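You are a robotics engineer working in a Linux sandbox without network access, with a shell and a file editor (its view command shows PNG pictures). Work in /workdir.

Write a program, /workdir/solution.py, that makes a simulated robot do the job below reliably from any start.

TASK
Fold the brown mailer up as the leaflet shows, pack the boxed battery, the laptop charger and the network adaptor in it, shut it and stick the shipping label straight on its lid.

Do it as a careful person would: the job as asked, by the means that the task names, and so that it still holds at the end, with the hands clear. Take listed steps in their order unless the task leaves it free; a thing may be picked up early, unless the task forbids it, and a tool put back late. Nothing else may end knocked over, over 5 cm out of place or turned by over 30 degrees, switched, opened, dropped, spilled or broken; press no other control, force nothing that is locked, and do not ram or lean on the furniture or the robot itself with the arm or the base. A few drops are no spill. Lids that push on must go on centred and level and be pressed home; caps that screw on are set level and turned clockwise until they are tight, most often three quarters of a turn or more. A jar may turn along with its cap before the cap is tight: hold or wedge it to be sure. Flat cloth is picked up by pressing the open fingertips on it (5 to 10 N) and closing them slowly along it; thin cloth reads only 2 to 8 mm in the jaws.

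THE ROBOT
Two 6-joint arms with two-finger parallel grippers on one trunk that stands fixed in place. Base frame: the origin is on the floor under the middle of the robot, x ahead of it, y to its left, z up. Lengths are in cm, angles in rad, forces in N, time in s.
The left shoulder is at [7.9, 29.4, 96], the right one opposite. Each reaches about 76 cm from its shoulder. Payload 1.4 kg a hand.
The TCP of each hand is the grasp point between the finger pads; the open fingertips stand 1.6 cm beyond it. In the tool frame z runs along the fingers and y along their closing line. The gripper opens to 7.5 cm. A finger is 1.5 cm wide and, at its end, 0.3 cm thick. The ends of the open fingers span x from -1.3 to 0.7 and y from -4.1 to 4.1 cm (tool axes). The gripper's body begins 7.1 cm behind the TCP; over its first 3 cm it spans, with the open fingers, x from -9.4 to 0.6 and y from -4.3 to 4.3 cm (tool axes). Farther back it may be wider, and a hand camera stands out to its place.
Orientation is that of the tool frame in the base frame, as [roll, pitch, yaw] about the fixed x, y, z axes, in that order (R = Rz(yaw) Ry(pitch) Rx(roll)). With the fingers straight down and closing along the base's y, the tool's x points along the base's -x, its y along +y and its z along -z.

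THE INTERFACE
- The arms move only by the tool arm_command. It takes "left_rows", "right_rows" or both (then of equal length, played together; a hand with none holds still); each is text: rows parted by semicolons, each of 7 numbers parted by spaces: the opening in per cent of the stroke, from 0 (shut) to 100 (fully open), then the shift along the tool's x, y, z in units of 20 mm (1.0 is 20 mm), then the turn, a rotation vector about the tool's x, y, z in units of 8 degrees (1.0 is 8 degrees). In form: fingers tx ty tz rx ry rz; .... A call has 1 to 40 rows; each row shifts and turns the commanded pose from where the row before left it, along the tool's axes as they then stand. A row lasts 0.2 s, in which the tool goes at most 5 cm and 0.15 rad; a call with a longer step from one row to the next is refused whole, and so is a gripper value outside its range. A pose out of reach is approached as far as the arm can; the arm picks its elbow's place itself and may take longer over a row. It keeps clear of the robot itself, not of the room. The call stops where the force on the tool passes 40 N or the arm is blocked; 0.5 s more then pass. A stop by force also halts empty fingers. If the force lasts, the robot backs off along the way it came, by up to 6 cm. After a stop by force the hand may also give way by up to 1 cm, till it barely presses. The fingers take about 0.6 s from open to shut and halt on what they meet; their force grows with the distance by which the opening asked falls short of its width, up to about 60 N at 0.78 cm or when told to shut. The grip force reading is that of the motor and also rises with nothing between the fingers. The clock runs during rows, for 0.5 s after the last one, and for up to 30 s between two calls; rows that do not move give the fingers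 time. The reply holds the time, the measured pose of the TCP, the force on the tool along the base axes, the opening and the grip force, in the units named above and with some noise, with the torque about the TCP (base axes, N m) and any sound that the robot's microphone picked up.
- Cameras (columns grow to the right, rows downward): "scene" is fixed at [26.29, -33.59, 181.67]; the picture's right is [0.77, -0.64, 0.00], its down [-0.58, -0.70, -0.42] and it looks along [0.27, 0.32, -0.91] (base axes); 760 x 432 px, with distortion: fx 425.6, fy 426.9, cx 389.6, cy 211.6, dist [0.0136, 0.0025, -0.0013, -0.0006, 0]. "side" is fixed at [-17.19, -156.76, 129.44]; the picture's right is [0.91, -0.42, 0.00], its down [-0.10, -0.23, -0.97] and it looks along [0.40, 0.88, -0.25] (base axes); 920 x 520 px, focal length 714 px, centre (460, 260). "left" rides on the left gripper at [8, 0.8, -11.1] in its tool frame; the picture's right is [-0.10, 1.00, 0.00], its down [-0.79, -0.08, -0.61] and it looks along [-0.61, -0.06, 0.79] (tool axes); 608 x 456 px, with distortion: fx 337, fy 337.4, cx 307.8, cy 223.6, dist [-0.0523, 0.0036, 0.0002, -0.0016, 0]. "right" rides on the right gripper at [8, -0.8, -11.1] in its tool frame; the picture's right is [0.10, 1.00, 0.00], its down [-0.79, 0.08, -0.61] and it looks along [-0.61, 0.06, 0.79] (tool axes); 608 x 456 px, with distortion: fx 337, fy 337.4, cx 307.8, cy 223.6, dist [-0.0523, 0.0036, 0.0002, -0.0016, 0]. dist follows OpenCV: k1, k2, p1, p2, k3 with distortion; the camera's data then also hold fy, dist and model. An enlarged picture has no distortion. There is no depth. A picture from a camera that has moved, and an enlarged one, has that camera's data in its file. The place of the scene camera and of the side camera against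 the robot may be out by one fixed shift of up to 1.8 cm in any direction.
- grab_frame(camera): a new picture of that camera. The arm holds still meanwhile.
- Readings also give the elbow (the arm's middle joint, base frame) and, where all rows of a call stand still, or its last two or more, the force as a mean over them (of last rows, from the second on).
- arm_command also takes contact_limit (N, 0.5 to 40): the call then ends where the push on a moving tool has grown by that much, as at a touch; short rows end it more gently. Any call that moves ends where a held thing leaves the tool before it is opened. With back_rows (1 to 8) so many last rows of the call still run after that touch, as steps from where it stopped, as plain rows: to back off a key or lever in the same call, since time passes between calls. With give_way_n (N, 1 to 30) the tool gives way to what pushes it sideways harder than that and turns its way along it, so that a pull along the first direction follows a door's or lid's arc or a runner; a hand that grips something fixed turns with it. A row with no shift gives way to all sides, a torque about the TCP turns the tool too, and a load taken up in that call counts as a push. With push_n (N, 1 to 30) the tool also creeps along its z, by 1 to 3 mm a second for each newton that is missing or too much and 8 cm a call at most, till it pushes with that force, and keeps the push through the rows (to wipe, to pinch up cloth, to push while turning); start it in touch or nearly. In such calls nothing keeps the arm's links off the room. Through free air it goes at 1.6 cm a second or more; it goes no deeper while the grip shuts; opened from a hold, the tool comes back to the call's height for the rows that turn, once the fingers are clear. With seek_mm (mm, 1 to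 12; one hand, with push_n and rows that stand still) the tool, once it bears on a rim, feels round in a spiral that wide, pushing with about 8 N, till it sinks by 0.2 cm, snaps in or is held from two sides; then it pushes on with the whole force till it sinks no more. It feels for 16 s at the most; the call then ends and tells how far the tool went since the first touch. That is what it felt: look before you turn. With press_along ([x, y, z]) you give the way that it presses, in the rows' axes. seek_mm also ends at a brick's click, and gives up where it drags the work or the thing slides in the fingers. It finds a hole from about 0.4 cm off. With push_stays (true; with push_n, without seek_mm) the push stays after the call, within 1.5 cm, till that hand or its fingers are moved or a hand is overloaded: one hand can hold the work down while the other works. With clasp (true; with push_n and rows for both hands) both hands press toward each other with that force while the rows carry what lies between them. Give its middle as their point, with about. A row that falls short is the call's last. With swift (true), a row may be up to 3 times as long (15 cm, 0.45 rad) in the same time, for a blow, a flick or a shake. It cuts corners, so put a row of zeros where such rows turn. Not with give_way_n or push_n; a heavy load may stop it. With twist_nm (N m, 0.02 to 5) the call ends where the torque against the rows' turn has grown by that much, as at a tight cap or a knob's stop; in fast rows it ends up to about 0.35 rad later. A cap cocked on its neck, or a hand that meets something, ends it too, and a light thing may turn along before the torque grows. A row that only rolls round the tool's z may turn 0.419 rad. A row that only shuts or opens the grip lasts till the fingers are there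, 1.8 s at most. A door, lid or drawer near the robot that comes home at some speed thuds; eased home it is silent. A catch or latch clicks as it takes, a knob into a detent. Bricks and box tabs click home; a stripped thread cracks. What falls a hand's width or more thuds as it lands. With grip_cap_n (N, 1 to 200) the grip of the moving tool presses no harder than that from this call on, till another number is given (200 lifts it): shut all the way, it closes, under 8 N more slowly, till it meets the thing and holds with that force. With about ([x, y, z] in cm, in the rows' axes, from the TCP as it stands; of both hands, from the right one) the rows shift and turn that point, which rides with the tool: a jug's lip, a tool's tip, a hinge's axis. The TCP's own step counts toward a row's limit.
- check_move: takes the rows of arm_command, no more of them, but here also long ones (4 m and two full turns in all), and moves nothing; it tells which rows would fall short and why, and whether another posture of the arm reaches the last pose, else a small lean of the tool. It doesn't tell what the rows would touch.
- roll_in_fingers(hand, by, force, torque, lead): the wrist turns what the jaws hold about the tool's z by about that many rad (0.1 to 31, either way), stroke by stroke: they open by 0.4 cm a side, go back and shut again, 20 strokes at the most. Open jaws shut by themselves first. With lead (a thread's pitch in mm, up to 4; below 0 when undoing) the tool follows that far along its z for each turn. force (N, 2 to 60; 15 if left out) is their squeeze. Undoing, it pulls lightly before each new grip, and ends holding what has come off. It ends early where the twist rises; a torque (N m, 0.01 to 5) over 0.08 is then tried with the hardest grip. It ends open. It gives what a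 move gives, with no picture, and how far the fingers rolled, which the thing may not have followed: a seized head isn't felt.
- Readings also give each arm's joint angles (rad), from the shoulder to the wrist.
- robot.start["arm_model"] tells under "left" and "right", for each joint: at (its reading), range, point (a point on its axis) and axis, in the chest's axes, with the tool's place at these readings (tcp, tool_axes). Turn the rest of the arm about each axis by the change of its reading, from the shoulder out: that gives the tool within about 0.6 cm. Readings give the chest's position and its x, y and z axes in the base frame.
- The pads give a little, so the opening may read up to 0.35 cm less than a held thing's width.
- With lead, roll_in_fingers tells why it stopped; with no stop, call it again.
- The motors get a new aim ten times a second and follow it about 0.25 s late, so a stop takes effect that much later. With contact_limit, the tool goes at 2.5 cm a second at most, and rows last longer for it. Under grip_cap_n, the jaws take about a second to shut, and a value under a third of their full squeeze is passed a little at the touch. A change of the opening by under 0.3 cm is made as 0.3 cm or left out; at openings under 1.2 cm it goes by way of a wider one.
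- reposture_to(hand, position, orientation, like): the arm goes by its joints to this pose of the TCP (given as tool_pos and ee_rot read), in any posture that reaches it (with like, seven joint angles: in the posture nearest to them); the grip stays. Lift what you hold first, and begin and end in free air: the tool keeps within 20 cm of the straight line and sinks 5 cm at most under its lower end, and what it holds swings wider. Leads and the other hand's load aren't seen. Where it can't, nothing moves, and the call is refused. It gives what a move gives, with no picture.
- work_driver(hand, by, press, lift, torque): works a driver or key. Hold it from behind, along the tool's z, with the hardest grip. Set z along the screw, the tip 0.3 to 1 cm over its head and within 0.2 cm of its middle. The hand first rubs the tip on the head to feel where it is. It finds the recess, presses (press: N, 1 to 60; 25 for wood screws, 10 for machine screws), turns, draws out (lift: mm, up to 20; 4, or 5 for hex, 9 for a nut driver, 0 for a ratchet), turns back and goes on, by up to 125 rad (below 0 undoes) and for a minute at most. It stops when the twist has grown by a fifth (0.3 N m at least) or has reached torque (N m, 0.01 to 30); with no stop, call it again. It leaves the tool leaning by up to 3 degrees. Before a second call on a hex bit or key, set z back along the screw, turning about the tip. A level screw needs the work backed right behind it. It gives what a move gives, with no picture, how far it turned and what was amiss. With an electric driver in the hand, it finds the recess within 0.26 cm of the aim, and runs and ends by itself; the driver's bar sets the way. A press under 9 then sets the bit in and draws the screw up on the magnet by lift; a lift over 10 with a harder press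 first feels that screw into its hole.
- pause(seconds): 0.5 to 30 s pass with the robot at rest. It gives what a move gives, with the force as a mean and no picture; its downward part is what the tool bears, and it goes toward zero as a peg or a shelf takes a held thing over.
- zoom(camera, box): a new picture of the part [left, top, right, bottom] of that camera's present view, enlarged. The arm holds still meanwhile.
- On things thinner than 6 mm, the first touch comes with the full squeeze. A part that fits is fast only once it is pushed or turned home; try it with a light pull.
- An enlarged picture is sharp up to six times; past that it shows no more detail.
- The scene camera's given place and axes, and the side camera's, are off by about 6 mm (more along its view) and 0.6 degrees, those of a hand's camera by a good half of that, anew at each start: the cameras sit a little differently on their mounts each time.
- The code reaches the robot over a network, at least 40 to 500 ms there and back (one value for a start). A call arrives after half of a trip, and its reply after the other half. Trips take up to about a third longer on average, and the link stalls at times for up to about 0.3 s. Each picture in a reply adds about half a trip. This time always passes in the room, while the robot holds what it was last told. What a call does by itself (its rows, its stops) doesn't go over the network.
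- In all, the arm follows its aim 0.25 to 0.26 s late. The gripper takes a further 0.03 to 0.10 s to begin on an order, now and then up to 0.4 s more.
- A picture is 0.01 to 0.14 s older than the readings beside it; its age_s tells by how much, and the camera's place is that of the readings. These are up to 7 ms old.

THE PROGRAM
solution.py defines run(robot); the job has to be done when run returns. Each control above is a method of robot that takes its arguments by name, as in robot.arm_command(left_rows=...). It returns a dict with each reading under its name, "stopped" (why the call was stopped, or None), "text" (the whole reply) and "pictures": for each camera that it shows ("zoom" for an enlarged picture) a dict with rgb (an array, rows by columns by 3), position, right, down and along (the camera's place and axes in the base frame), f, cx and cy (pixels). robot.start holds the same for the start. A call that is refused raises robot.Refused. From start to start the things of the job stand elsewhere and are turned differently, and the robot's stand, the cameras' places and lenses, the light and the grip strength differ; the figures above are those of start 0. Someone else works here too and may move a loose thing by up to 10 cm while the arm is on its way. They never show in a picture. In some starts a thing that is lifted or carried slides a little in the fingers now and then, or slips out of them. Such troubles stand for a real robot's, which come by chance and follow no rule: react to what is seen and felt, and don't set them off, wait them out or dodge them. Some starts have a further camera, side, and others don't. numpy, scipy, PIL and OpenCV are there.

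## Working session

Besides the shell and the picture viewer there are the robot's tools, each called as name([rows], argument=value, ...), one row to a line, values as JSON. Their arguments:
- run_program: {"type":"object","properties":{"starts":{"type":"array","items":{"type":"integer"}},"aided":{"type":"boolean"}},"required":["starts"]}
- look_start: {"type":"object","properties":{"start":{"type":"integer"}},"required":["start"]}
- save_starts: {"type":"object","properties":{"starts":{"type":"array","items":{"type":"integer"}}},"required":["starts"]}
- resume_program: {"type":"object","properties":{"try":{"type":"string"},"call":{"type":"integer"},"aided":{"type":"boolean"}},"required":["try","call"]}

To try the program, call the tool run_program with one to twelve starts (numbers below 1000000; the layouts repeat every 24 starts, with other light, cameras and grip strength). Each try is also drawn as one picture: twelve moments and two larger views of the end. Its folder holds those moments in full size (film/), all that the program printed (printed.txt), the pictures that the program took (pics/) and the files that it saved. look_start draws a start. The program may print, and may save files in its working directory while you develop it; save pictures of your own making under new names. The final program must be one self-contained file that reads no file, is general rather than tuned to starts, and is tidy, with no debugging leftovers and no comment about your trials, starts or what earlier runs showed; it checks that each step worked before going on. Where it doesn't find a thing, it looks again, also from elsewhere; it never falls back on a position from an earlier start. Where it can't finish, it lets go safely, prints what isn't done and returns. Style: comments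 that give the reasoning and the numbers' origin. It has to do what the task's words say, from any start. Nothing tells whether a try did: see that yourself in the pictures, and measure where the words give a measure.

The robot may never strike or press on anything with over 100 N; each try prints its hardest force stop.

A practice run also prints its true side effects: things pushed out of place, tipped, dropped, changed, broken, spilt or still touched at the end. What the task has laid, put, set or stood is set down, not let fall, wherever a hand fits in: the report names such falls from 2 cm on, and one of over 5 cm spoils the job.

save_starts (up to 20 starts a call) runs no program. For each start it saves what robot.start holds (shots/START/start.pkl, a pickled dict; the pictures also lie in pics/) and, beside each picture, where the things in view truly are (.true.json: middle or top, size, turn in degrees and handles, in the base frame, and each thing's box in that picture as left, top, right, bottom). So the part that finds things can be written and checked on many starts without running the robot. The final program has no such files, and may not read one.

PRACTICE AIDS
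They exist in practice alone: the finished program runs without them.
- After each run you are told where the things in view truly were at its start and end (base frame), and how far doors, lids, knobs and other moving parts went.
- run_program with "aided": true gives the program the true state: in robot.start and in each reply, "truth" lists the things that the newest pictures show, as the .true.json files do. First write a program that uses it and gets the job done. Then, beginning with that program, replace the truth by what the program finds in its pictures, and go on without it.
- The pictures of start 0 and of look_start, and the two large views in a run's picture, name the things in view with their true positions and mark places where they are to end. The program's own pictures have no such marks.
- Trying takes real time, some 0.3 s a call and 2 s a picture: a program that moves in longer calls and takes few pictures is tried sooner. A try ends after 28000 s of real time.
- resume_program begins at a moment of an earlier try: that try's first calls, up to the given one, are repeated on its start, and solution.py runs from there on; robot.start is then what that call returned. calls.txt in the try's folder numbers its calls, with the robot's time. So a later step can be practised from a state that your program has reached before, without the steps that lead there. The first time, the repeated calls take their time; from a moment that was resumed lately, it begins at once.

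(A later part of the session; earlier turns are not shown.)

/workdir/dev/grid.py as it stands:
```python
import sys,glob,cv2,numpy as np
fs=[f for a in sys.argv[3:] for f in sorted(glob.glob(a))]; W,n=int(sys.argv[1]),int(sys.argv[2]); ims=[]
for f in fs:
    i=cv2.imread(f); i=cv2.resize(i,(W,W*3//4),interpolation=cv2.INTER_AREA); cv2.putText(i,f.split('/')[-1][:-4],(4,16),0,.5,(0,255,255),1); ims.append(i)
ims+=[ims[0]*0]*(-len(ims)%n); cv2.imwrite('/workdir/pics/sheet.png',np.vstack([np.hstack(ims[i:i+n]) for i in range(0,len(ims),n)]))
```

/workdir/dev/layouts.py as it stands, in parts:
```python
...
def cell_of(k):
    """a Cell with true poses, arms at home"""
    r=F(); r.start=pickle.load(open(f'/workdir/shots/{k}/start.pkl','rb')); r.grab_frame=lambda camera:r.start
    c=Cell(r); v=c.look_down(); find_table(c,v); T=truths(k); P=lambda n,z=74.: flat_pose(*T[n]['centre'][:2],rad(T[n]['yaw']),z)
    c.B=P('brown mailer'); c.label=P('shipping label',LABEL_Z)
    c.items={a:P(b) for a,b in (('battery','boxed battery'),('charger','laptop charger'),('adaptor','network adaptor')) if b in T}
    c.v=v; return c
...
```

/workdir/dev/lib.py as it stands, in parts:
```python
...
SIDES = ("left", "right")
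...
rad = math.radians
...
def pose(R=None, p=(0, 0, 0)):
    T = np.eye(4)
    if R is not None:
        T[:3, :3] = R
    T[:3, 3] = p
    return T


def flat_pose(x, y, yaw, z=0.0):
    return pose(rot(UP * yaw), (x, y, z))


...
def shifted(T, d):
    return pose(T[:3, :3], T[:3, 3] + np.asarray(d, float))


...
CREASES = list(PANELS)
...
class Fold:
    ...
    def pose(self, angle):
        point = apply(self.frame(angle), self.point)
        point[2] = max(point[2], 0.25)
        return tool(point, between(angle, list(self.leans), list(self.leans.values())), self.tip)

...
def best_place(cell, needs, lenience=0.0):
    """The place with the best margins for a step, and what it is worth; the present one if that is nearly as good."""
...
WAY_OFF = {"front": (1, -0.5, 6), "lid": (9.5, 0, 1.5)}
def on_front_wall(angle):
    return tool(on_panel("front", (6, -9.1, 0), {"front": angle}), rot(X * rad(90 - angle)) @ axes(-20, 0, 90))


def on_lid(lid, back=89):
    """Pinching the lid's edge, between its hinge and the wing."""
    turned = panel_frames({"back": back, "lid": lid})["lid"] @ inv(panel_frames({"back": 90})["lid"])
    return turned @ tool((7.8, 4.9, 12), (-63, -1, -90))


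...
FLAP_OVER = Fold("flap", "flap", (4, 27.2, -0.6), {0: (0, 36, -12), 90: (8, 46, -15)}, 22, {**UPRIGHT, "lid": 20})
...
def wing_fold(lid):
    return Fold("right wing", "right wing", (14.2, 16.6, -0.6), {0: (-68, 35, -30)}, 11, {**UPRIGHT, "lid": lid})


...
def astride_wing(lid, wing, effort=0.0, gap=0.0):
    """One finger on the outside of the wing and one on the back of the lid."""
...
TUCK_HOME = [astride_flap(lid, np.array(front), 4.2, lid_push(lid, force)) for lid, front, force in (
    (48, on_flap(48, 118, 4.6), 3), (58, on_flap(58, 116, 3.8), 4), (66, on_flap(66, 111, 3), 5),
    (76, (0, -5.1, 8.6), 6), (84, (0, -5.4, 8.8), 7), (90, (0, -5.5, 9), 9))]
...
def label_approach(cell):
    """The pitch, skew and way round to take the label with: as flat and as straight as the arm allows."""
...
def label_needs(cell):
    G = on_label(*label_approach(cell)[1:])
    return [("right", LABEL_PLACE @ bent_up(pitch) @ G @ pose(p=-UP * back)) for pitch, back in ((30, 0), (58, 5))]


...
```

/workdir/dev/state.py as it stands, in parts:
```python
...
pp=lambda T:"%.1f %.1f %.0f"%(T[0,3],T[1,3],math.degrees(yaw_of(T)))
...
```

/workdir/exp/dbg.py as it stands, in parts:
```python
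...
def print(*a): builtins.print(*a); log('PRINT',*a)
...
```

```bash
cd /workdir; head -24 runs/153_start35/log.txt | cut -c1-230; echo; sed -n 1,60p runs/153_start32/log.txt | cut -c1-200
```

```text
  edge 20.0 b 0.3 0.3 -1.3; a -0.1 0.0 1.8; c 0.4 0.3 -0.8; -0.5 -0.3 2.1
== ready n69 t131 p26 cpu7 39.9 -12.8 32 
   place 39.9 -12.8 32 -> 40.5 0.0 -96 3.0
   slide 26 26 27.4 [array([-14.9,   5.6]), array([14.9, -5.6])]
   again the left hand finds no free way
  see 86 
   place 39.7 -13.1 32 -> 40.5 0.0 -96 3.0
   slide 26 26 27.3 [array([-14.9,   5.6]), array([14.9, -5.6])]
   SHORT 88 right hand out of reach, approached as far as the arm can: row 16 (row 16: the arm would meet the other arm; short by 0.5 cm and 0.017 rad)
   again the right hand did not get where it was sent
   SHORT 91 left hand out of reach, approached as far as the arm can: row 1 (row 1: the arm would meet the other arm; short by 0.9 cm and 0.0 rad)
   SHORT 93 left hand out of reach, approached as far as the arm can: row 1 (row 1: the arm would meet the other arm; short by 4.5 cm and 0.0 rad)
   SHORT 97 left hand out of reach, approached as far as the arm can: row 1 (row 1: the arm would meet the other arm; short by 0.8 cm and 0.0 rad)
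   SHORT 99 left hand out of reach, approached as far as the arm can: row 1 (row 1: the arm would meet the other arm; short by 3.2 cm and 0.035 rad)
  see 111 
   place 39.7 -13.1 32 -> 40.5 0.0 -96 3.0
   slide 26 26 27.3 [array([-14.9,   5.6]), array([14.9, -5.6])]
   SHORT 113 right hand out of reach, approached as far as the arm can: row 17 (row 17: the arm would meet the other arm; short by 3.0 cm and 0.105 rad)
   again a row fell short
   SHORT 117 left hand out of reach, approached as far as the arm can: row 1 (row 1: the arm would meet the other arm; short by 0.9 cm and 0.0 rad)
   SHORT 119 left hand out of reach, approached as far as the arm can: row 1 (row 1: the arm would meet the other arm; short by 4.3 cm and 0.0 rad)
   SHORT 123 left hand out of reach, approached as far as the arm can: row 1 (row 1: the arm would meet the other arm; short by 0.8 cm and 0.0 rad)
  see 134 
   place 39.6 -13.0 32 -> 40.5 0.0 -96 3.0

  edge 19.7 b -0.3 -0.1 -0.2; c 0.8 0.3 -1.0; a -0.3 -0.2 -0.5; -0.1 -0.2 0.1
== ready n60 t103 p21 cpu6 30.5 3.9 -106 
   place 30.5 3.9 -106 -> 37.5 0.0 -82 0.7
   aside charger 36.6 40.5 97
   pick charger 1 est 0.5 0.1 0.1 true 0.5 -0.0 0.8
    grip charger l [37.5 -4.7  0.8] lag [-0.  -0.1 -0.1] F [ 0.  0. -1.] w4.40
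   place 30.5 3.9 -106 -> 37.5 0.0 -82 0.7
   slide 12 12 12.7 [array([-14.9,  -5.6]), array([14.9,  5.6])]
    down l [16.2 -7.3 -0.3] lag [-0.1  0.6  0.4] F [ 0.  0. -2.] w0.00
    down r [16.3  6.5 -0.3] lag [-0.3  0.2  0.4] F [-0. -0. -3.] w0.00
      5 span -0.5 [-0.5  1.  -0. ] [-1.7  0.2  0. ]
      11 span -4.6 [-3.   3.2 -0.9] [-1.2 -1.1  0.3]
  see 88 
   place 38.0 0.8 -80 -> 37.5 0.0 -82 0.7
   slide 3 3 3.2 [array([-14.9,  -5.6]), array([14.9,  5.6])]
    down l [16.5 -7.2 -0.3] lag [-0.5  0.4  0.4] F [ 0.  0. -3.] w0.00
    down r [16.2  6.6 -0.2] lag [-0.2  0.2  0.3] F [-0.  0. -5.] w0.00
      2 span -4.4 [-2.4  3.1 -0.8] [ 0.6 -0.2  0.3]
  see 100 
   place 37.3 0.7 -83 -> 37.3 0.7 -83 0.6
    edge l [ 4.1 -9.9  0.1] lag [-0.4 -0.6  0.1] F [-0.  6. -1.] w3.45
    walked l [ 2.7 -6.7  3.3] lag [ 1.1 -3.7 -1.6] F [ 0. -0.  1.] w3.40
   slip
    edge l [ 4.1 -9.9  0.2] lag [-0.4 -0.6  0.1] F [-0.  6. -2.] w3.45
    walked l [ 2.7 -6.7  3.2] lag [ 1.1 -3.8 -1.6] F [ 0. -1.  2.] w3.40
   slip
    edge l [ 4.  -9.9  0.2] lag [-0.3 -0.6  0.1] F [-0.  6. -2.] w3.45
    walked l [ 2.8 -6.6  3.2] lag [ 1.  -3.8 -1.6] F [ 0. -1.  2.] w3.40
   slip
    edge l [ 3.9 -9.8  0.1] lag [-0.2 -0.7  0.1] F [-0.  5. -1.] w3.45
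    walked l [ 2.7 -6.7  3.2] lag [ 1.1 -3.8 -1.6] F [ 0. -1.  2.] w3.40
   slip
   again raise the front wall the front edge slips off the finger
  see 139 T-1 f-0 b-1 l-0
  see 148 T-2 f1 b-2 l0
   place 37.8 0.8 -84 -> 37.8 0.8 -84 1.0
    edge l [  4.  -10.3   0.1] lag [-0.3 -0.1  0.2] F [-0.  6. -2.] w3.45
    walked l [  3.9 -10.    1.6] lag [-0.1 -0.4  0. ] F [-0.  6.  2.] w3.45
    up l [ 4.1 -5.  11.9] lag [0.  0.1 0.3] F [0. 1. 2.] w3.42
    tipped l [ 4.9 -3.8 12.4] lag [0.1 0.3 0.7] F [1. 0. 4.] w0.00
    under l [  4.7 -11.3   0.4] lag [0.3 0.7 0.2] F [-1.  4. -2.] w0.00
    apex l [ 4.8 -5.5  5.6] lag [0.2 0.1 0.2] F [1. 5. 2.] w0.00
   SHORT 171 left hand out of reach, approached as far as the arm can: row 3 (row 3: the arm would meet the robot's body; short by 1.3 cm and 0.0 rad)
  see 184 f42 b24 l-1
    apex r [ 4.1 -1.6  3.7] lag [-1.1  1.5  0.6] F [ -2.  -7. -11.] w0.00
   CLIP draw_off r j4 0.11
   CLIP draw_off r j4 0.19
   CLIP go r j4 0.25
  see 200 b83 l5 fl-4 lbe-12 rbe-7
   SHORT 201 right hand out of reach, approached as far as the arm can: row 22 (row 22: the arm would meet the robot's body; short by 1.5 cm and 0.0 rad)
   again set the front wall the right hand did not get where it was sent
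  see 218 f42 b84 l4
  see 227 f42
   place 38.0 0.7 -84 -> 40.5 7.5 -89 2.8
   aside battery 49.6 35.9 78
   pick battery 1 est 0.2 0.1 0.2 true -0.0 0.2 0.2
    grip battery l [34.2 15.2  0.7] lag [0.1 0.1 0. ] F [ 0.  0. -1.] w5.58
   place 38.0 0.7 -84 -> 40.5 7.5 -89 2.8
   aside charger 36.6 43.8 135
   pick charger 1 est -0.4 0.1 -0.7 true -0.4 0.1 -0.1
```

```bash
cd /workdir; cat runs/153_start43/log.txt | cut -c1-200; python3 dev/grid.py 700 2 runs/153_start35/film/11*.png runs/153_start32/film/11*.png runs/153_start43/film/11*.png runs/153_start46/film/11*.png
```

```text
  edge 25.3 b 0.5 0.2 1.2; c -0.3 -0.4 -3.6; a 0.2 0.0 1.6; -0.1 -0.0 -1.2
== ready n59 t108 p20 cpu6 48.9 1.6 123 
   place 48.9 1.6 123 -> 40.5 -2.5 -89 2.8
   aside charger 47.7 28.7 48
   pick charger 1 est 0.1 0.1 0.1 true -0.4 0.4 0.3
    grip charger l [-23.8 -14.4   0.8] lag [-0.   0.1 -0.1] F [ 0. -0. -0.] w4.39
   place 48.9 1.6 123 -> 40.5 -2.5 -89 2.8
   aside adaptor 44.5 -28.6 131
   pick adaptor 1 est 0.1 0.1 0.4 true 0.4 -0.0 1.8
    grip adaptor r [-23.8  19.9   0.8] lag [ 0.1  0.1 -0.1] F [-0.  0. -1.] w2.55
   place 48.9 1.6 123 -> 40.5 -2.5 -89 2.8
   slide 19 26 20.1 [array([14.9, -5.6]), array([-9.7, 21.6])]
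    down l [-16.3  -6.7  -0.3] lag [ 0.3 -0.1  0.4] F [ 0.  0. -5.] w0.00
    down r [-10.8  22.8  -0.3] lag [-0.2 -0.3  0.4] F [-0. -0. -3.] w0.00
      6 span -0.0 [ 0.6 -0.   0.3] [-1.6 -0.3  0.1]
      12 span -2.7 [0.3 1.3 0.2] [-0.3 -2.  -0.1]
  see 102 moved -0.3 1.7 0.0 
   place 44.7 -2.8 165 -> 40.5 -2.5 -89 2.8
   slide 24 24 16.8 [array([-14.9,  -5.6]), array([11.7, 12.4])]
    down l [15.7 -6.8 -0.3] lag [0.3 0.1 0.4] F [ 1.  1. -6.] w0.00
    down r [13.8 12.8 -0.4] lag [-0.5 -0.2  0.5] F [-0. -0. -2.] w0.00
      5 span -2.3 [1.4 0.8 0.2] [-0.8 -0.2  0.2]
  see 114 moved -4.1 10.7 -21.7 
   place 48.8 -12.0 166 -> 40.5 -2.5 -89 2.8
   aside adaptor 44.0 -39.5 -180
   again the adaptor is not where it was
FAIL walls Trouble('the adaptor is nowhere to be seen')
```

View /workdir/pics/sheet.png

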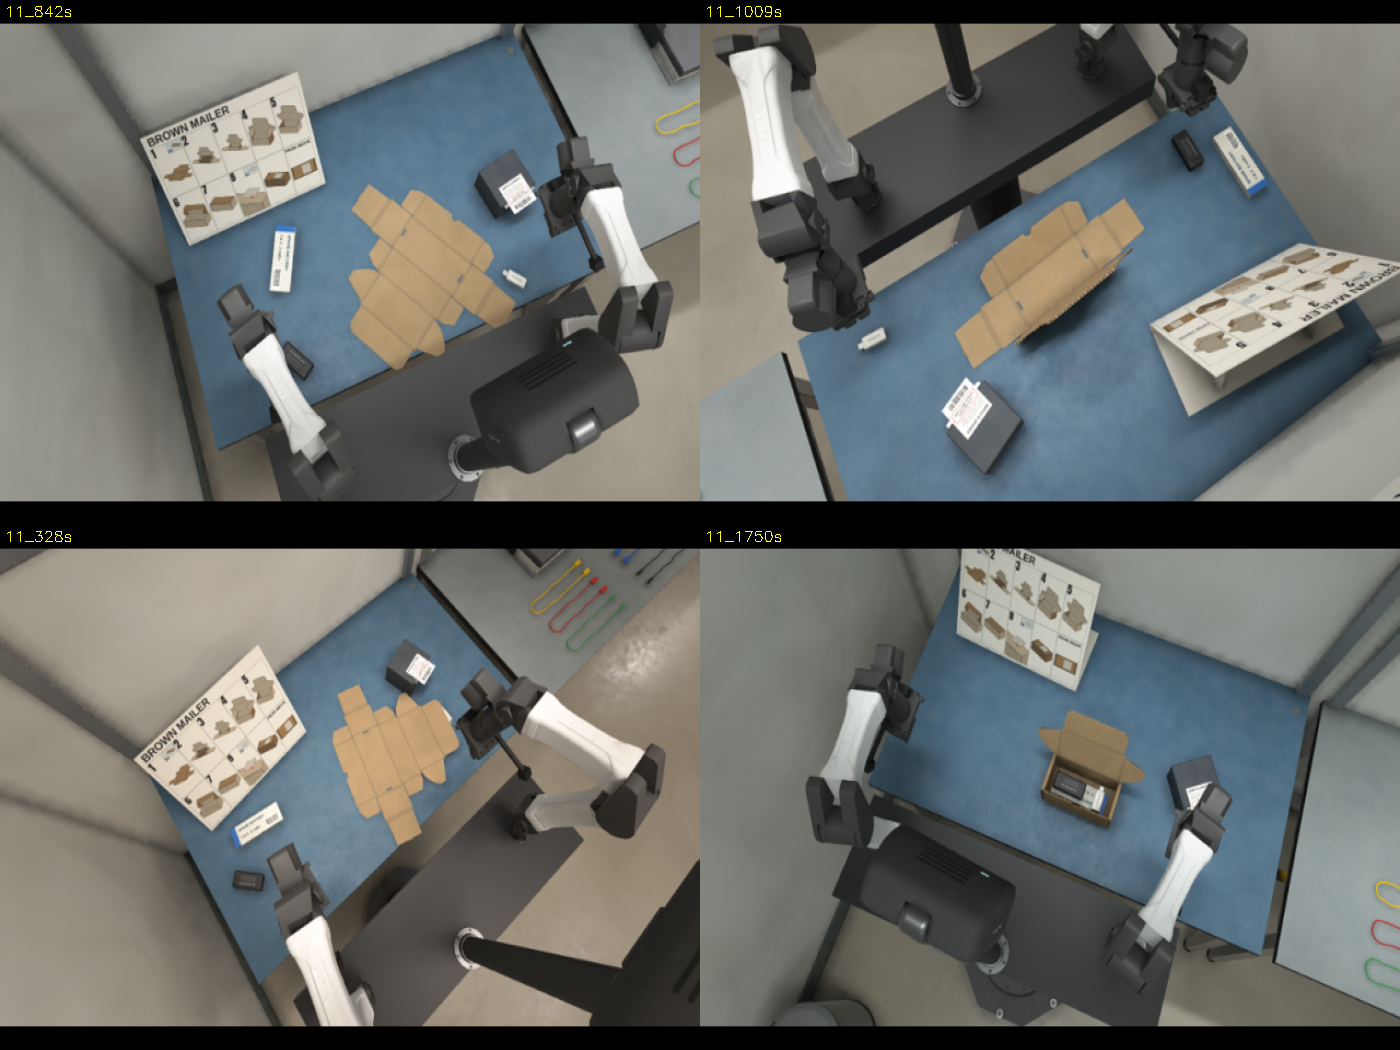

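```bash
cd /workdir; sed -n '/== pack/,$p' runs/153_start46/log.txt | cut -c1-160 | head -24; sed -n '/== close/,$p' runs/153_start39/log.txt | cut -c1-160; cat src/25_body.py src/70_close.py
```

```text
== pack n628 t1463 p134 cpu65 40.4 4.4 -96 
   place 40.4 4.4 -96 -> 37.5 -10.0 -89 -1.6
  see 635 
   place 37.5 -9.2 -88 -> 37.5 -9.2 -88 -1.5
  see 648 f87
   again bend the tuck flap the left hand can't reach its work
  see 657 f90 b93 l-23
  see 666 fl-1 rw-3
   place 37.2 -9.2 -88 -> 40.5 -7.5 -89 -2.3
  see 673 moved 0.8 -1.7 -1.2 
   place 38.9 -8.3 -90 -> 38.9 -8.3 -90 -2.6
  see 686 f89
   again bend the tuck flap the left hand can't reach its work
  see 695 f90 b93 l-23
  see 704 fl-2 rw-4
   place 38.7 -8.2 -91 -> 38.7 -8.2 -91 -2.7
   again bend the tuck flap the left hand can't reach its work
  see 713 f91 b94 l-23
  see 722 fl-2 rw-5
   place 38.7 -8.2 -91 -> 38.7 -8.2 -91 -2.7
   again bend the tuck flap the left hand can't reach its work
  see 731 f91 b93 l-23
  see 740 fl-2 rw-4
FAIL close Trouble('could not bend the tuck flap')
== close n791 t1735 p153 cpu90 36.8 -7.5 -93 
   label 15 -15 right -0.0 -0.1 -1.0
     shut [-3.1 -2.3  1.5] 0.0
     lift 8 6 -0.5
     lift 14 6 -0.0
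     lift -6 6 -3.0
  held [ 0.  -0.   0.   0.1 -0.1 -0. ] [0, 0] [21.4 11.9 -0.4] yaw -3.0 0
   again the label is not in the hand
  see 816 
   on lid [5.2 1.  4.1] 0.02
   label 20 -10 right -0.1 -0.1 -1.0
     shut [-2.9 -2.3  0.9] 0.0
     lift 8 6 -1.8
  held [0. 0. 0. 0. 0. 0.] [0, 0] [21.4 11.9 -0.5] yaw -2.9 0
   again the label is not in the hand
  see 842 
   on lid [5.3 1.  4. ] 0.02
   label 20 -10 right -0.1 -0.1 -0.9
     shut [-3.  -2.2  0.9] 0.0
     lift 8 6 -1.7
  held [0. 0. 0. 0. 0. 0.] [0, 0] [21.2 11.9 -0.5] yaw -3.2 0
   again the label is not in the hand
  see 868 
   on lid [5.3 0.9 4. ] 0.02
   label 20 -10 right -0.1 -0.1 -0.9
     shut [-2.9 -2.2  1. ] 0.0
     lift 8 6 -1.9
  held [0. 0. 0. 0. 0. 0.] [0, 0] [21.4 11.7 -0.7] yaw -3.7 0
   again the label is not in the hand
  see 893 
   on lid [5.3 1.6 4. ] 0.02
  label [23.  10.5  7.5] -4.0 0 [7.4 7.6]
FAIL label Trouble('could not take the label')


# ---------------------------------------------------------------------------
# The robot's shape as balls (x, y, z, radius), for keeping clear of things
# ---------------------------------------------------------------------------
def ball_row(a, b, radius, gap=None):
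    a, b = np.array(a, float), np.array(b, float)
    n = math.ceil(np.linalg.norm(b - a) / (gap or radius)) + 1
    return np.column_stack([np.linspace(a, b, n), np.full(n, radius)])


def finger_balls():
    """One finger with its pad at y = 0: a triangular plate that thickens toward the hand."""
    rows = []
    for z in (1.45, 1.0, 0.5, 0.0, -0.6, -1.2, -2.0, -2.8, -3.6, -4.4, -5.3):
        r = np.interp(z, (-5.7, -1.2, 1.6), (2.5, 0.7, 0.3)) / 2
        back = np.interp(z, (-5.5, -3.9, 1.6), (-9.4, -5.5, -0.5))
        rows.append(ball_row((0.65 - r, r, z), (back + r, r, z), r, max(0.6, 1.5 * r)))
    return np.vstack(rows)


FINGER = finger_balls()
PALM = np.vstack([ball_row((-0.6, y, -7.6), (-8.2, y, -7.6), 1.35, 1.9) for y in (-3.1, -1.0, 1.0, 3.1)]
                 + [ball_row((-4.4, 0, -10.5), (-4.4, 0, -14.5), 3.2, 2.0),
                    ball_row((-8.6, 0, -9.8), (-8.6, 0, -10.2), 1.5),
                    ball_row((-1.0, 0, -11.5), (7.0, 0, -11.5), 0.8, 1.2)])


def hand_balls(side, opening):
    """In the tool's frame; opening in per cent."""
    one = FINGER + (0, opening * 0.0375, 0, 0)
    camera = [[8.5, 0.8 if side == "left" else -0.8, -11.6, 2.0]]
    return np.vstack([one, one * (1, -1, 1, 1), PALM, camera])


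def placed(T, balls):
    return np.column_stack([apply(T, balls[:, :3]), balls[:, 3]])


WRIST = np.vstack([ball_row((0, 0, -1.5), (0, 0, 0), 3.4), ball_row((-3.0, 0, 0), (-7.0, 0, 0), 3.3)])
WRIST_LINK = np.vstack([ball_row((0, -1.5, 0), (0, 1.5, 0), 3.8), ball_row((-2.5, 0, 2.0), (-4.5, 0, 5.0), 3.0)])
FOREARM = ball_row((-6.0, 0, 3.0), (-6.0, 0, 22.0), 3.4)


UPPER_ARM = ball_row((0, 0, 0), (0, 0, 26.4), 5.5)


def arm_balls(side, q, hand):
    """Hand (given in the tool's frame), wrist and forearm in the base frame."""
    frames = chain(side, q)
    wrist = pose(frames[3][:3, :3], frames[4][:3, 3])
    return np.vstack([placed(frames[6], hand), placed(wrist, WRIST),
                      placed(frames[3], WRIST_LINK), placed(frames[2], FOREARM)])


def gap_between(a, b):
    return (cdist(a[:, :3], b[:, :3]) - a[:, 3:] - b[:, 3]).min()


def gap_to_trunk(balls):
    """The slab that carries the arms and the arms' feet, as large as check_move takes them."""
    x, y, z, r = balls.T
    slab = np.hypot(np.maximum(x - 16, 0), np.maximum(np.maximum(z - 86, 78 - z), 0))
    foot = np.hypot(np.maximum(np.hypot(x - 6, abs(y) - 30) - 13, 0), np.maximum(np.maximum(z - 94, 80 - z), 0))
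    return (np.minimum(slab, foot) - r).min()


# ---------------------------------------------------------------------------
# Leaflet steps 6 to 9: tuck flap and wings are bent, and the lid is shut with
# the wings inside the end walls and the flap inside the front wall
# ---------------------------------------------------------------------------
FLAP_OVER = Fold("flap", "flap", (4, 27.2, -0.6), {0: (0, 36, -12), 90: (8, 46, -15)}, 22, {**UPRIGHT, "lid": 20})


def lean_lid(hand, angle):
    hand.move([(on_lid(a), -8 * UP) for a in np.linspace(hand.cell.angles["lid"], angle, 5)[1:]], 6)
    hand.cell.angles["lid"] = angle


def fold_flap(cell, hand):
    lean_lid(hand.other, 20)
    first = cell.angles["flap"] - 15
    hand.go(shifted(FLAP_OVER.pose(first), UP * 4), 0, margin=1.5)
    hand.move([FLAP_OVER.pose(first)], 10)
    FLAP_OVER.lead(hand, first, 135, ((0, 45, 90, 140), (0.2, 0.75, 1, 1.3)))
    cell.arms.wait(3)
    say(hand, "apex")
    hand.move(FLAP_OVER.sweep((135, 1), (60, 0)), 10)
    cell.angles["flap"] = 77
    hand.draw_off((3, -3, 2))


def wing_fold(lid):
    return Fold("right wing", "right wing", (14.2, 16.6, -0.6), {0: (-68, 35, -30)}, 11, {**UPRIGHT, "lid": lid})


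def fold_wing(cell, hand):
    fold, first = wing_fold(cell.angles["lid"]), min(cell.angles[hand.own("wing")] - 20, 40)
    hand.go(shifted(fold.pose(first), X * 4), 0, margin=1.5)
    hand.move([fold.pose(first)], 10)
    hand.move(fold.sweep((first, 0), (first + 40, 0.5), (90, 1), (125, 1.5)), 7)
    cell.arms.wait(2)
    say(hand, "apex")
    hand.move(fold.sweep((125, 1), (55, 0)), 10)
    cell.angles[hand.own("wing")] = 70
    hand.leave(X * 5)


def bend_flap_and_wing(cell, hand):
    pinch(hand.other, "lid")
    # Bent forward, the lid will stand about upright by itself.
    lean_lid(hand.other, 30)
    if cell.angles["flap"] < 60:
        fold_flap(cell, hand)
    lean_lid(hand.other, 0)
    if cell.angles[hand.own("wing")] < 55:
        fold_wing(cell, hand)
    cell.go_home(hand.side)


def bend_second_wing(cell, hand):
    pinch(hand.other)
    fold_wing(cell, hand)


def astride_wing(lid, wing, effort=0.0, gap=0.0):
    """One finger on the outside of the wing and one on the back of the lid."""
    frames = panel_frames({**UPRIGHT, "lid": lid, "right wing": wing})
    p, q = apply(frames["right wing"], (13.82, 17.9, -0.2)), apply(frames["lid"], (6.8, 20, -0.3 - gap))
    across, along = unit(q - p), axes(-60, 20, 0)[:, 2]
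    along = unit(along - across * (along @ across))
    x = np.cross(across, along)
    push = frames["right wing"][:3, 2] * 2.3 * effort + frames["lid"][:3, 2] * np.interp(lid, (0, 30), (0, 1))
    return tool((p + q) / 2, frame(along, x * np.sign(x[2]))), push, min(100, np.linalg.norm(q - p) / STROKE)


def astride_flap(lid, front, behind, push):
    """One finger at a point in front of the flap's crease, the other on the lid, some way behind that crease."""
    back = on_panel("lid", (0, 21.68 - behind, -0.2), {**UPRIGHT, "lid": lid})
    d = back - front
    return (tool((front + back) / 2, rot(X * math.atan2(d[2], d[1])) @ axes(-45, 0, 90)), push,
            min(100, np.linalg.norm(d) / STROKE))


def on_flap(lid, flap, beyond):
    return on_panel("flap", (0, 21.68 + beyond, -0.2), {**UPRIGHT, "lid": lid, "flap": flap})


def lid_push(lid, force):
    return panel_frames({**UPRIGHT, "lid": lid})["lid"][:3, 2] * force


# The fingers squeeze the flap in far enough to pass the front wall, then the front one slides off it.
TUCK_START = [astride_flap(lid, on_flap(lid, flap, beyond), behind, (0, -1, -1.5))
              for lid, flap, beyond, behind in ((36, 90, 4.9, 3.6), (36, 105, 4.9, 4), (38, 118, 4.8, 4.2))]
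TUCK_HOME = [astride_flap(lid, np.array(front), 4.2, lid_push(lid, force)) for lid, front, force in (
    (48, on_flap(48, 118, 4.6), 3), (58, on_flap(58, 116, 3.8), 4), (66, on_flap(66, 111, 3), 5),
    (76, (0, -5.1, 8.6), 6), (84, (0, -5.4, 8.8), 7), (90, (0, -5.5, 9), 9))]
OVER_FLAP = one_finger(on_panel("lid", (0, 18.48, -0.2), {**UPRIGHT, "lid": 30}),
                       rot(X * rad(-15)) @ axes(-45, 0, 90), 100, Y)


def guide_wings(cell):
    """Both hands hold the wings in and bring the lid forward until they are between the end walls."""
    hands, lid = {s: Hand(cell, s) for s in SIDES}, cell.angles["lid"]

    def both(waypoints, speed):
        cell.arms.move_both(lambda s: [hands[s].placed(w) for w in waypoints], speed)

    near, _, opening = astride_wing(lid, 80, 0, 0.8)
    for hand in hands.values():
        hand.go(shifted(near, (8, 0, 2.4)), opening)
    both([shifted(near, (1.5, 0, 0.45))], 10)
    both([astride_wing(lid, 82, 0.5, 0.6), astride_wing(lid, 98, 1, 0.3)], 4)
    both([astride_wing(a, 98, 1) for a in np.linspace(lid, 36, 4)[1:]], 4)


def leave_wing(hand):
    hand.move([hand.aim], opening=100)
    hand.draw_off(hand.aim[:3, 2] * -8)


def shut_lid(cell, hand, count):
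    lid = cell.angles["lid"]
    if lid > 62:
        # The flap is in already, and friction holds the lid short of home.
        hand.press(tool(on_panel("lid", (0, 19.5, -0.2), {**UPRIGHT, "lid": lid}), (-15, 10, 45)), 12)
        hand.move([(tool((0, -2.4, 7.4), (-15, 10, 45)), -(12 + 4 * count) * UP)], 3)
    else:
        if lid < 36:
            guide_wings(cell)
            leave_wing(hand)
            hand.move([shifted(OVER_FLAP, (9, 0, 6))])
        else:
            hand.go(shifted(OVER_FLAP, (9, 0, 6)), 100)
        hand.move([shifted(OVER_FLAP, (3, 0, 4)), OVER_FLAP])
        hand.move(TUCK_START, 4)
        if lid < 36:
            leave_wing(hand.other)
        hand.move(TUCK_HOME, 4)
    cell.arms.wait(3)
    say(hand, "home")
    cell.angles.update({"lid": 91, "flap": 90, "left wing": 90, "right wing": 90})
    hand.leave(UP * 8)


def close_up(cell):
    hand = Hand(cell, "right")
    make_room(cell, [("left", shifted(on_lid(cell.angles["lid"]), WAY_OFF["lid"])), ("right", FLAP_OVER.pose(0)), ("right", FLAP_OVER.pose(135)),
                     ("right", TUCK_HOME[-1][0]), ("right", on_front_wall(88))] + label_needs(cell)
              + [(side, T) for side in SIDES for T in (shifted(wing_fold(0).pose(-20), X * 4),
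                                                       shifted(astride_wing(36, 98)[0], X * 6),
                                                       shifted(astride_wing(-5, 80)[0], (8, 0, 2.4)))], "left")
    fold_until(cell, "bend the tuck flap", {"flap": 60, "right wing": 55}, [], lambda _: bend_flap_and_wing(cell, hand))
    fold_until(cell, "bend the left wing", {"left wing": 55}, ["lid"], lambda _: bend_second_wing(cell, hand.other))
    unpinch(cell)
    until(cell, "shut the lid", lambda: cell.angles["lid"] > 85, lambda n: shut_lid(cell, hand, n),
          lambda: inspect(cell, ["lid", "flap", "left wing", "right wing"]), 4)
```

```bash
cd /workdir; cat src/80_label.py; for s in 26 41 42 44 47; do sed -n '/== close/,/held/p' runs/153_start$s/log.txt | cut -c1-130 | tail -n +2; done
```

```text
# ---------------------------------------------------------------------------
# Leaflet step 10: the label
# ---------------------------------------------------------------------------
PEEL_EDGE, STRIP = -1.27, 2.53  # in the label's frame, and by how much the label juts out over it
LABEL_PLACE = pose(p=(1.5, 0, 7.45))  # on the lid, as the leaflet draws it


def on_label(skew, way):
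    """The pads 1.3 cm deep on a corner of the label's free strip, for it peels only from a corner.
    They are turned in their own plane by the skew, and the camera stands toward one way."""
    point = np.array([-2.45 - 0.9 * max(math.tan(rad(skew)), 0), -3.15, 0])
    return mirror(way, about(point, UP * rad(skew)) @ tool(point, (0, 90, 90)) @ pose(p=UP * 0.7))


def bent_up(pitch, y=PEEL_EDGE):
    return about(np.array([0, y, 0]), -X * rad(pitch))


def label_approach(cell):
    """The pitch, skew and way round to take the label with: as flat and as straight as the arm allows."""
    rate = cell.rater("right", 50, ["label", "mailer"])

    def worth(choice):
        pitch, skew, way = choice
        T = cell.label @ bent_up(pitch) @ on_label(skew, way)
        return (min(rate([T, T @ pose(p=-UP * 3), shifted(T, UP * 6)]), 1.5)
                - 0.02 * abs(skew - 5) - 0.02 * pitch - 0.7 * (way == "left"))

    return max(itertools.product(range(15, 56, 5), range(-30, 31, 5), SIDES), key=worth)


def label_needs(cell):
    G = on_label(*label_approach(cell)[1:])
    return [("right", LABEL_PLACE @ bent_up(pitch) @ G @ pose(p=-UP * back)) for pitch, back in ((30, 0), (58, 5))]


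def take_label(cell):
    """Pinch the label and peel it off the feeder; gives the hand's pose in the label's frame."""
    arms, (pitch, skew, way) = cell.arms, label_approach(cell)
    G, rate = on_label(skew, way), cell.rater("right", 50)
    # The nearer the arm's posture is to that of the pinch, the more of its errors cancel.
    looks = [cell.label @ flat_pose(0, 0, rad(turn)) @ bent_up(steep) @ G @ pose(p=(4, 0, -11))
             for turn in (0, -10, -20, -30) for steep in range(80, 44, -5)]
    cell.go("right", max(looks, key=lambda T: min(rate([T]), 1.5)), 50)
    L = find_label(cell.look_from("right"), cell.label[:2, 3], 2, 0.3)
    if L is None:
        raise Trouble("the label is not where it was")
    note("label", pitch, skew, way, perr(L, true_pose_of("label")))
    T = L @ bent_up(pitch) @ G

    def closing(angle, play=0.0):
        # The glue keeps the strip's edge from sliding on the lower pad, so the hand draws back as the strip bends up.
        return (T @ pose(p=UP * STRIP * (1 - math.cos(rad(angle)))), push,
                2 * (STRIP * math.sin(rad(angle)) + play) / STROKE)

    push = None
    around, _, opening = closing(pitch, 0.9)
    cell.go("right", around @ pose(p=-UP * 3), opening, margin=1.5, speed=10)
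    push = arms.settle("right")
    arms.move("right", [(around, push)] * 2, 5)
    arms.move("right", [closing(angle) for angle in range(pitch, 19, -10)] + [(T, push)], 4)
    arms.set_opening("right", 0, 5, grip_cap_n=200)
    error = level(inv(L @ bent_up(pitch)) @ arms.at("right") @ inv(G))
    note("  shut", apply(inv(L @ bent_up(pitch)) @ arms.at("right"), TIP), arms.width("right"))
    # A straight lift would tip the feeder (at about 14 N) before it freed the label, so the corner is curled up.
    # As long as the label is on the feeder, it holds the hand down.
    outward = 1 if way == "left" else -1
    for curl, force in ((8, 6), (14, 6), (-6, 6), (20, 9)):
        curled = L @ about(X * outward * STRIP / 2, -Y * outward * rad(curl)) @ inv(L) @ T
        arms.move("right", [(curled, push + UP * force)] * 3, 4)
        note("  lift", curl, force, "%.1f" % arms.lag("right")[2])
        if arms.lag("right")[2] < -1.2:
            arms.move("right", [shifted(curled, UP * 5), shifted(T, L[:3, :3] @ (0, -2, 10))], 6)
            return flat_pose(*error) @ G
    arms.move("right", [(T, push), (T, push), (T, push, opening), (T, push), T @ pose(p=-UP * 6)], 5)
    raise Trouble("the label stays on the feeder")


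def label_in_hand(cell, G):
    """The hand's true pose in the frame of the label that it holds over the lid, where the label droops a little."""
    views, L, pinch_point = views_of_load(cell, "right", (22, 2, 32)), cell.arms.at("right") @ inv(G), apply(G, TIP)

    def model(x):
        return [(LABEL, L @ shifted(about(pinch_point, x[3:]), x[:3]))]

    x, _ = fit_outline(views, model, "white", np.zeros(6), (0.6, 0.6, 0.4, 0.2, 0.15, 0.08), (2.0, 1.2, 0.8, 0.5, 0.3))
    audit_label(cell, views, L, G, x, [view.agreement(model(x), "white", 0.3) for view in views])
    if sum(view.agreement(model(x), "white", 0.3)[0] for view in views) < 12:
        return None
    return inv(shifted(about(pinch_point, UP * x[5]), (x[0], x[1], 0))) @ G


def lay_label(cell, G):
    """Carry the label to the lid and stick it there; does nothing but that trip if the hand turns out to be empty."""
    arms, place = cell.arms, cell.B @ LABEL_PLACE
    # Held straight, the label comes down far edge first, so that is where it has to be aimed.
    slanting = place @ bent_up(25, 3.8)
    cell.go("right", shifted(slanting @ G, UP * 4), speed=12, load=placed(inv(G), np.insert(LABEL.rim, 3, 1, axis=1)))
    push = arms.settle("right")
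    G = label_in_hand(cell, G)
    if G is None:
        raise Trouble("the label is not in the hand")
    arms.move("right", [(shifted(slanting @ G, UP * 2.5), push)], 5)
    push = arms.settle("right")
    arms.move("right", [(slanting @ G, push)] + [(shifted(place @ bent_up(pitch) @ G, UP * 0.3), push)
                                                 for pitch in (30, 40, 50, 58)], 4)
    T = place @ bent_up(58) @ G
    arms.move("right", [(T, push), (T, -7 * UP)], 3)
    arms.wait(2)
    say(Hand(cell, "right"), "laid")
    # The lower finger is drawn out from under the glue, along the strip.
    off = shifted(T, T[:3, 1] * np.sign(T[2, 1]) * 0.4)
    arms.move("right", [T, (off, None, 14), off, off])
    arms.move("right", [off @ pose(p=-UP * 5)], 3)


def label_on_lid(cell):
    """Where the label lies on the lid (x, y and turn from its proper place), or None."""
    inspect(cell, [])
    place = cell.B @ LABEL_PLACE
    view = cell.look_down(square_round(place, 14))
    x, score = search(view, [("white", [LABEL.outline])], place[2, 3], place[:2, 3], 6,
                      yaw_of(place) + np.radians(np.arange(-44, 45, 4)), 3)
    x, _ = fit_outline([view], lambda y: [(LABEL, flat_pose(*y, place[2, 3]))], "white", x, (1, 1, 0.1), (0.9, 0.5, 0.4))
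    note("on lid", level(inv(place) @ flat_pose(*x)) * (1, 1, 57.3), "%.2f" % score)
    return level(inv(place) @ flat_pose(*x)) if score > 0.4 else None


def press_label(cell, L):
    """Press it on all over, from the middle out, so that nothing is pushed into a ridge."""
    spots = [L @ tool((x, y, 0), (-15, 10, 45)) for x, y in itertools.product((0, 2.5, -2.5), (0, 2.5, -2.6))]
    cell.go("right", shifted(spots[0], UP * 4), 0)
    for T in spots:
        cell.arms.move("right", [shifted(T, UP * 2), T, (T, -9 * UP), (T, -9 * UP), T, shifted(T, UP * 2)], 8)


def stick_label(cell):
    for _ in range(4):
        try:
            lay_label(cell, take_label(cell))
        except Trouble as trouble:
            note("again", trouble)
            cell.back_off()
        error = label_on_lid(cell)
        if error is not None:
            break
        cell.label = find_label(cell.look_down(square_round(cell.label, 24)), cell.label[:2, 3], 13)
        if cell.label is None:
            raise Trouble("the label is neither on the feeder nor on the lid")
    else:
        raise Trouble("could not take the label")
    press_label(cell, cell.B @ LABEL_PLACE @ flat_pose(*error))
    error = label_on_lid(cell)
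    # The lid is 1.9 cm deeper than the label.
    if error is None or abs(error[1]) > 1.3 or abs(error[2]) > rad(8):
        raise Trouble("the label is not straight on the lid")
   label 15 5 right -0.6 0.3 0.5
     shut [-2.6 -2.5  0.1] 0.0
     lift 8 6 -6.1
  held [ 0.3 -0.1  0.2 -9.4  2.5 -0.2] [54, 41] [ 0.  -0.1 -0.1] yaw -2.2 36
   label 40 0 right -0.3 0.0 0.6
     shut [-2.6 -2.5 -0.1] 0.0
     lift 8 6 -1.1
     lift 14 6 -3.4
  held [-0.3  0.   0.1 -8.1  2.4 -0.5] [76, 36] [-0.5  0.1 -0.2] yaw -2.3 36
   label 45 5 right -0.2 0.2 -0.1
     shut [-2.5 -2.5 -0.2] 0.0
     lift 8 6 -0.0
     lift 14 6 -3.4
  held [  0.2   0.4  -0.  -10.    2.    0.9] [72, 33] [-0.   0.2  0. ] yaw -1.9 36
   label 15 -5 right -0.2 0.5 0.0
     shut [-2.3 -2.3  0.3] 0.0
     lift 8 6 -1.3
  held [-0.1 -0.7 -0.1 -8.6  2.5  0.9] [54, 35] [-0.5 -0.7 -0.3] yaw -1.3 36
   label 45 5 right -0.1 -0.1 -0.9
     shut [-2.7 -2.4 -0. ] 0.0
     lift 8 6 -0.2
     lift 14 6 -0.5
     lift -6 6 -3.9
  held [-0.2 -0.2 -0.  -8.7  3.5 -0.4] [72, 30] [-0.5  0.  -0.4] yaw -2.4 36
```

```bash
cd /workdir; cat dev/state.py; grep -n "class Floor" -A28 src/53_items.py; cat > /tmp/o.py <<'E'
from state import *
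import lib
def groups(c):
    bend=[("left", shifted(on_lid(-22), WAY_OFF["lid"])),("left", on_lid(-22)),("left", on_lid(30)), ("right", FLAP_OVER.pose(0)), ("right", FLAP_OVER.pose(135)),("right", on_front_wall(88))]+[(s,shifted(wing_fold(0).pose(-20), X * 4)) for s in SIDES]
    shut=[("right", TUCK_HOME[-1][0])]+[(side, T) for side in SIDES for T in (shifted(astride_wing(36, 98)[0], X * 6), shifted(astride_wing(-5, 80)[0], (8, 0, 2.4)))]
    return bend,shut,label_needs(c)
for k in range(24):
    c=cell_of(k); c.angles.update({n:90 for n in CREASES if n not in('bottom','lid','flap','left wing','right wing')},lid=-22); out=[]
    c.B=flat_pose(41,30,rad(-90),74); b,s,l=groups(c)
    for n in (b,s,l,s+l,b+s+l):
        B,w=best_place(c,n); out.append('%s %.1f'%(pp(B),w))
    print(k,label_approach(c),*out,sep=' | ')
E
dev/py /tmp/o.py
```

```text
from layouts import *
pp=lambda T:"%.1f %.1f %.0f"%(T[0,3],T[1,3],math.degrees(yaw_of(T)))
def load(run,step):
    st=pickle.load(open(f'/workdir/runs/{run}/state_{step}.pkl','rb')); k=int(run.split('start')[1])%24
    c=cell_of(k); lf=st['cell'].pop('leaflet'); c.__dict__.update(st['cell']); c.leaflet=[(Slab(o,30),T) for o,T in lf]; return c
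def load_cal(c,run,step):
    st=pickle.load(open(f'/workdir/runs/{run}/state_{step}.pkl','rb')); c.arms.cal={s:Calibration(s,x) for s,x in st['arms']['cal'].items()}
    for s in SIDES: c.arms.aim[s]=home_pose(s)
    c.arms.at=lambda s:c.arms.aim[s]
14:class Floor:
15-    """How far each point of the table lies from some parts and balls, seen from above."""
16-
17-    def __init__(self, cell, parts, balls=()):
18-        self.table, free = cell.table, np.ones((280, 280), np.uint8)
19-        for slab, T in parts:
20-            cv2.fillConvexPoly(free, cv2.convexHull(self.pixels(apply(T, slab.corners))), 0)
21-        for ball in balls:
22-            cv2.circle(free, self.pixels(ball).tolist(), math.ceil(2 * ball[3]), 0, -1)
23-        self.map = cv2.distanceTransform(free, cv2.DIST_L2, 5) / 2
24-
25-    @staticmethod
26-    def pixels(points):
27-        return np.int32(np.clip(np.round((points[..., :2] + (0, 70)) * 2), 0, 279))
28-
29-    def gap(self, points):
30-        u, v = self.pixels(points).T
31-        return float(self.map[v, u].min())
32-
33-    def inside(self, points):
34-        """How far points lie from the table's edge."""
35-        x0, x1, y0, y1 = self.table
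36-        return min((points[..., :2] - (x0, y0)).min(), ((x1, y1) - points[..., :2]).min())
37-
38-
39-def rim_of(parts):
40-    return np.vstack([apply(T, slab.rim) for slab, T in parts])
41-
42-
0 | (15, 5, 'right') | 36.0 0.0 -89 2.9 | 36.0 0.0 -89 2.9 | 40.5 0.0 -89 3.0 | 36.0 0.0 -89 2.9 | 36.0 0.0 -89 2.9
1 | (15, 5, 'right') | 36.0 0.0 -89 2.9 | 36.0 0.0 -89 2.9 | 40.5 0.0 -89 3.0 | 36.0 0.0 -89 2.9 | 36.0 0.0 -89 2.9
2 | (15, 5, 'right') | 37.5 5.0 -82 2.9 | 36.0 0.0 -89 2.7 | 40.5 0.0 -89 3.0 | 36.0 0.0 -89 2.7 | 36.0 0.0 -89 2.7
3 | (35, 5, 'right') | 37.5 5.0 -82 2.9 | 36.0 0.0 -89 2.7 | 40.5 0.0 -89 3.0 | 36.0 0.0 -89 2.7 | 36.0 0.0 -89 1.9
4 | (15, 5, 'right') | 40.5 7.5 -75 2.8 | 37.5 0.0 -89 2.5 | 40.5 0.0 -89 3.0 | 37.5 0.0 -89 2.5 | 37.5 0.0 -89 2.5
5 | (20, 5, 'right') | 36.0 0.0 -89 2.9 | 36.0 0.0 -89 2.9 | 40.5 0.0 -89 3.0 | 36.0 0.0 -89 2.9 | 36.0 0.0 -89 2.9
6 | (15, 5, 'right') | 43.5 7.5 -75 2.8 | 40.5 2.5 -89 1.1 | 42.0 0.0 -89 3.0 | 40.5 2.5 -89 1.1 | 40.5 0.0 -89 1.0
7 | (15, 5, 'right') | 45.0 7.5 -75 2.7 | 40.5 2.5 -89 1.1 | 42.0 0.0 -89 3.0 | 40.5 2.5 -89 1.1 | 40.5 0.0 -89 1.0
8 | (25, 5, 'right') | 37.5 10.0 -75 2.8 | 36.0 0.0 -89 2.9 | 40.5 0.0 -89 3.0 | 36.0 0.0 -89 2.9 | 36.0 0.0 -89 2.5
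9 | (25, 5, 'right') | 36.0 0.0 -89 2.9 | 36.0 0.0 -89 2.9 | 40.5 0.0 -89 3.0 | 36.0 0.0 -89 2.9 | 36.0 0.0 -89 2.9
10 | (15, 5, 'right') | 36.0 0.0 -89 2.9 | 36.0 0.0 -89 2.9 | 40.5 0.0 -89 3.0 | 36.0 0.0 -89 2.9 | 36.0 0.0 -89 2.9
11 | (40, 5, 'right') | 37.5 5.0 -82 2.9 | 36.0 0.0 -89 2.9 | 40.5 0.0 -89 3.0 | 36.0 0.0 -89 2.9 | 36.0 0.0 -89 2.6
12 | (15, 5, 'right') | 42.0 7.5 -75 2.8 | 39.0 2.5 -89 1.8 | 40.5 0.0 -89 3.0 | 39.0 2.5 -89 1.8 | 39.0 0.0 -89 1.8
13 | (20, 5, 'right') | 36.0 0.0 -89 2.9 | 36.0 0.0 -89 2.9 | 40.5 0.0 -89 3.0 | 36.0 0.0 -89 2.9 | 36.0 0.0 -89 2.9
14 | (15, 5, 'right') | 36.0 0.0 -89 2.9 | 36.0 0.0 -89 2.9 | 40.5 0.0 -89 3.0 | 36.0 0.0 -89 2.9 | 36.0 0.0 -89 2.9
15 | (35, 5, 'right') | 40.5 7.5 -75 2.8 | 36.0 0.0 -89 2.9 | 40.5 0.0 -89 3.0 | 36.0 0.0 -89 2.9 | 36.0 7.5 -82 1.8
16 | (15, 5, 'left') | 36.0 0.0 -89 2.9 | 36.0 0.0 -89 2.9 | 45.0 -2.5 -75 2.9 | 37.5 -10.0 -89 -1.6 | 40.5 -7.5 -89 -2.1
17 | (35, 5, 'right') | 43.5 7.5 -75 2.8 | 36.0 -7.5 -96 2.7 | 40.5 0.0 -89 3.0 | 36.0 -7.5 -96 2.7 | 36.0 -5.0 -96 1.9
18 | (45, 5, 'right') | 36.0 0.0 -89 2.9 | 36.0 0.0 -89 2.9 | 40.5 0.0 -89 3.0 | 36.0 0.0 -89 2.9 | 36.0 0.0 -89 2.9
19 | (15, 5, 'right') | 36.0 0.0 -89 2.9 | 36.0 0.0 -89 2.9 | 40.5 0.0 -89 3.0 | 36.0 0.0 -89 2.9 | 36.0 0.0 -89 2.9
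20 | (15, -5, 'right') | 36.0 0.0 -89 2.9 | 36.0 0.0 -89 2.9 | 40.5 0.0 -89 3.0 | 36.0 0.0 -89 2.9 | 36.0 0.0 -89 2.9
21 | (15, 5, 'right') | 45.0 2.5 -82 2.0 | 42.0 2.5 -89 0.2 | 45.0 0.0 -89 2.9 | 42.0 2.5 -89 0.2 | 42.0 0.0 -89 0.0
22 | (15, 5, 'left') | 36.0 0.0 -89 2.9 | 36.0 0.0 -89 2.9 | 45.0 -2.5 -75 2.9 | 37.5 -10.0 -89 -1.6 | 40.5 -7.5 -89 -2.1
23 | (45, 5, 'right') | 36.0 0.0 -89 2.9 | 36.0 0.0 -89 2.9 | 40.5 0.0 -89 3.0 | 36.0 0.0 -89 2.9 | 36.0 0.0 -89 2.9
```

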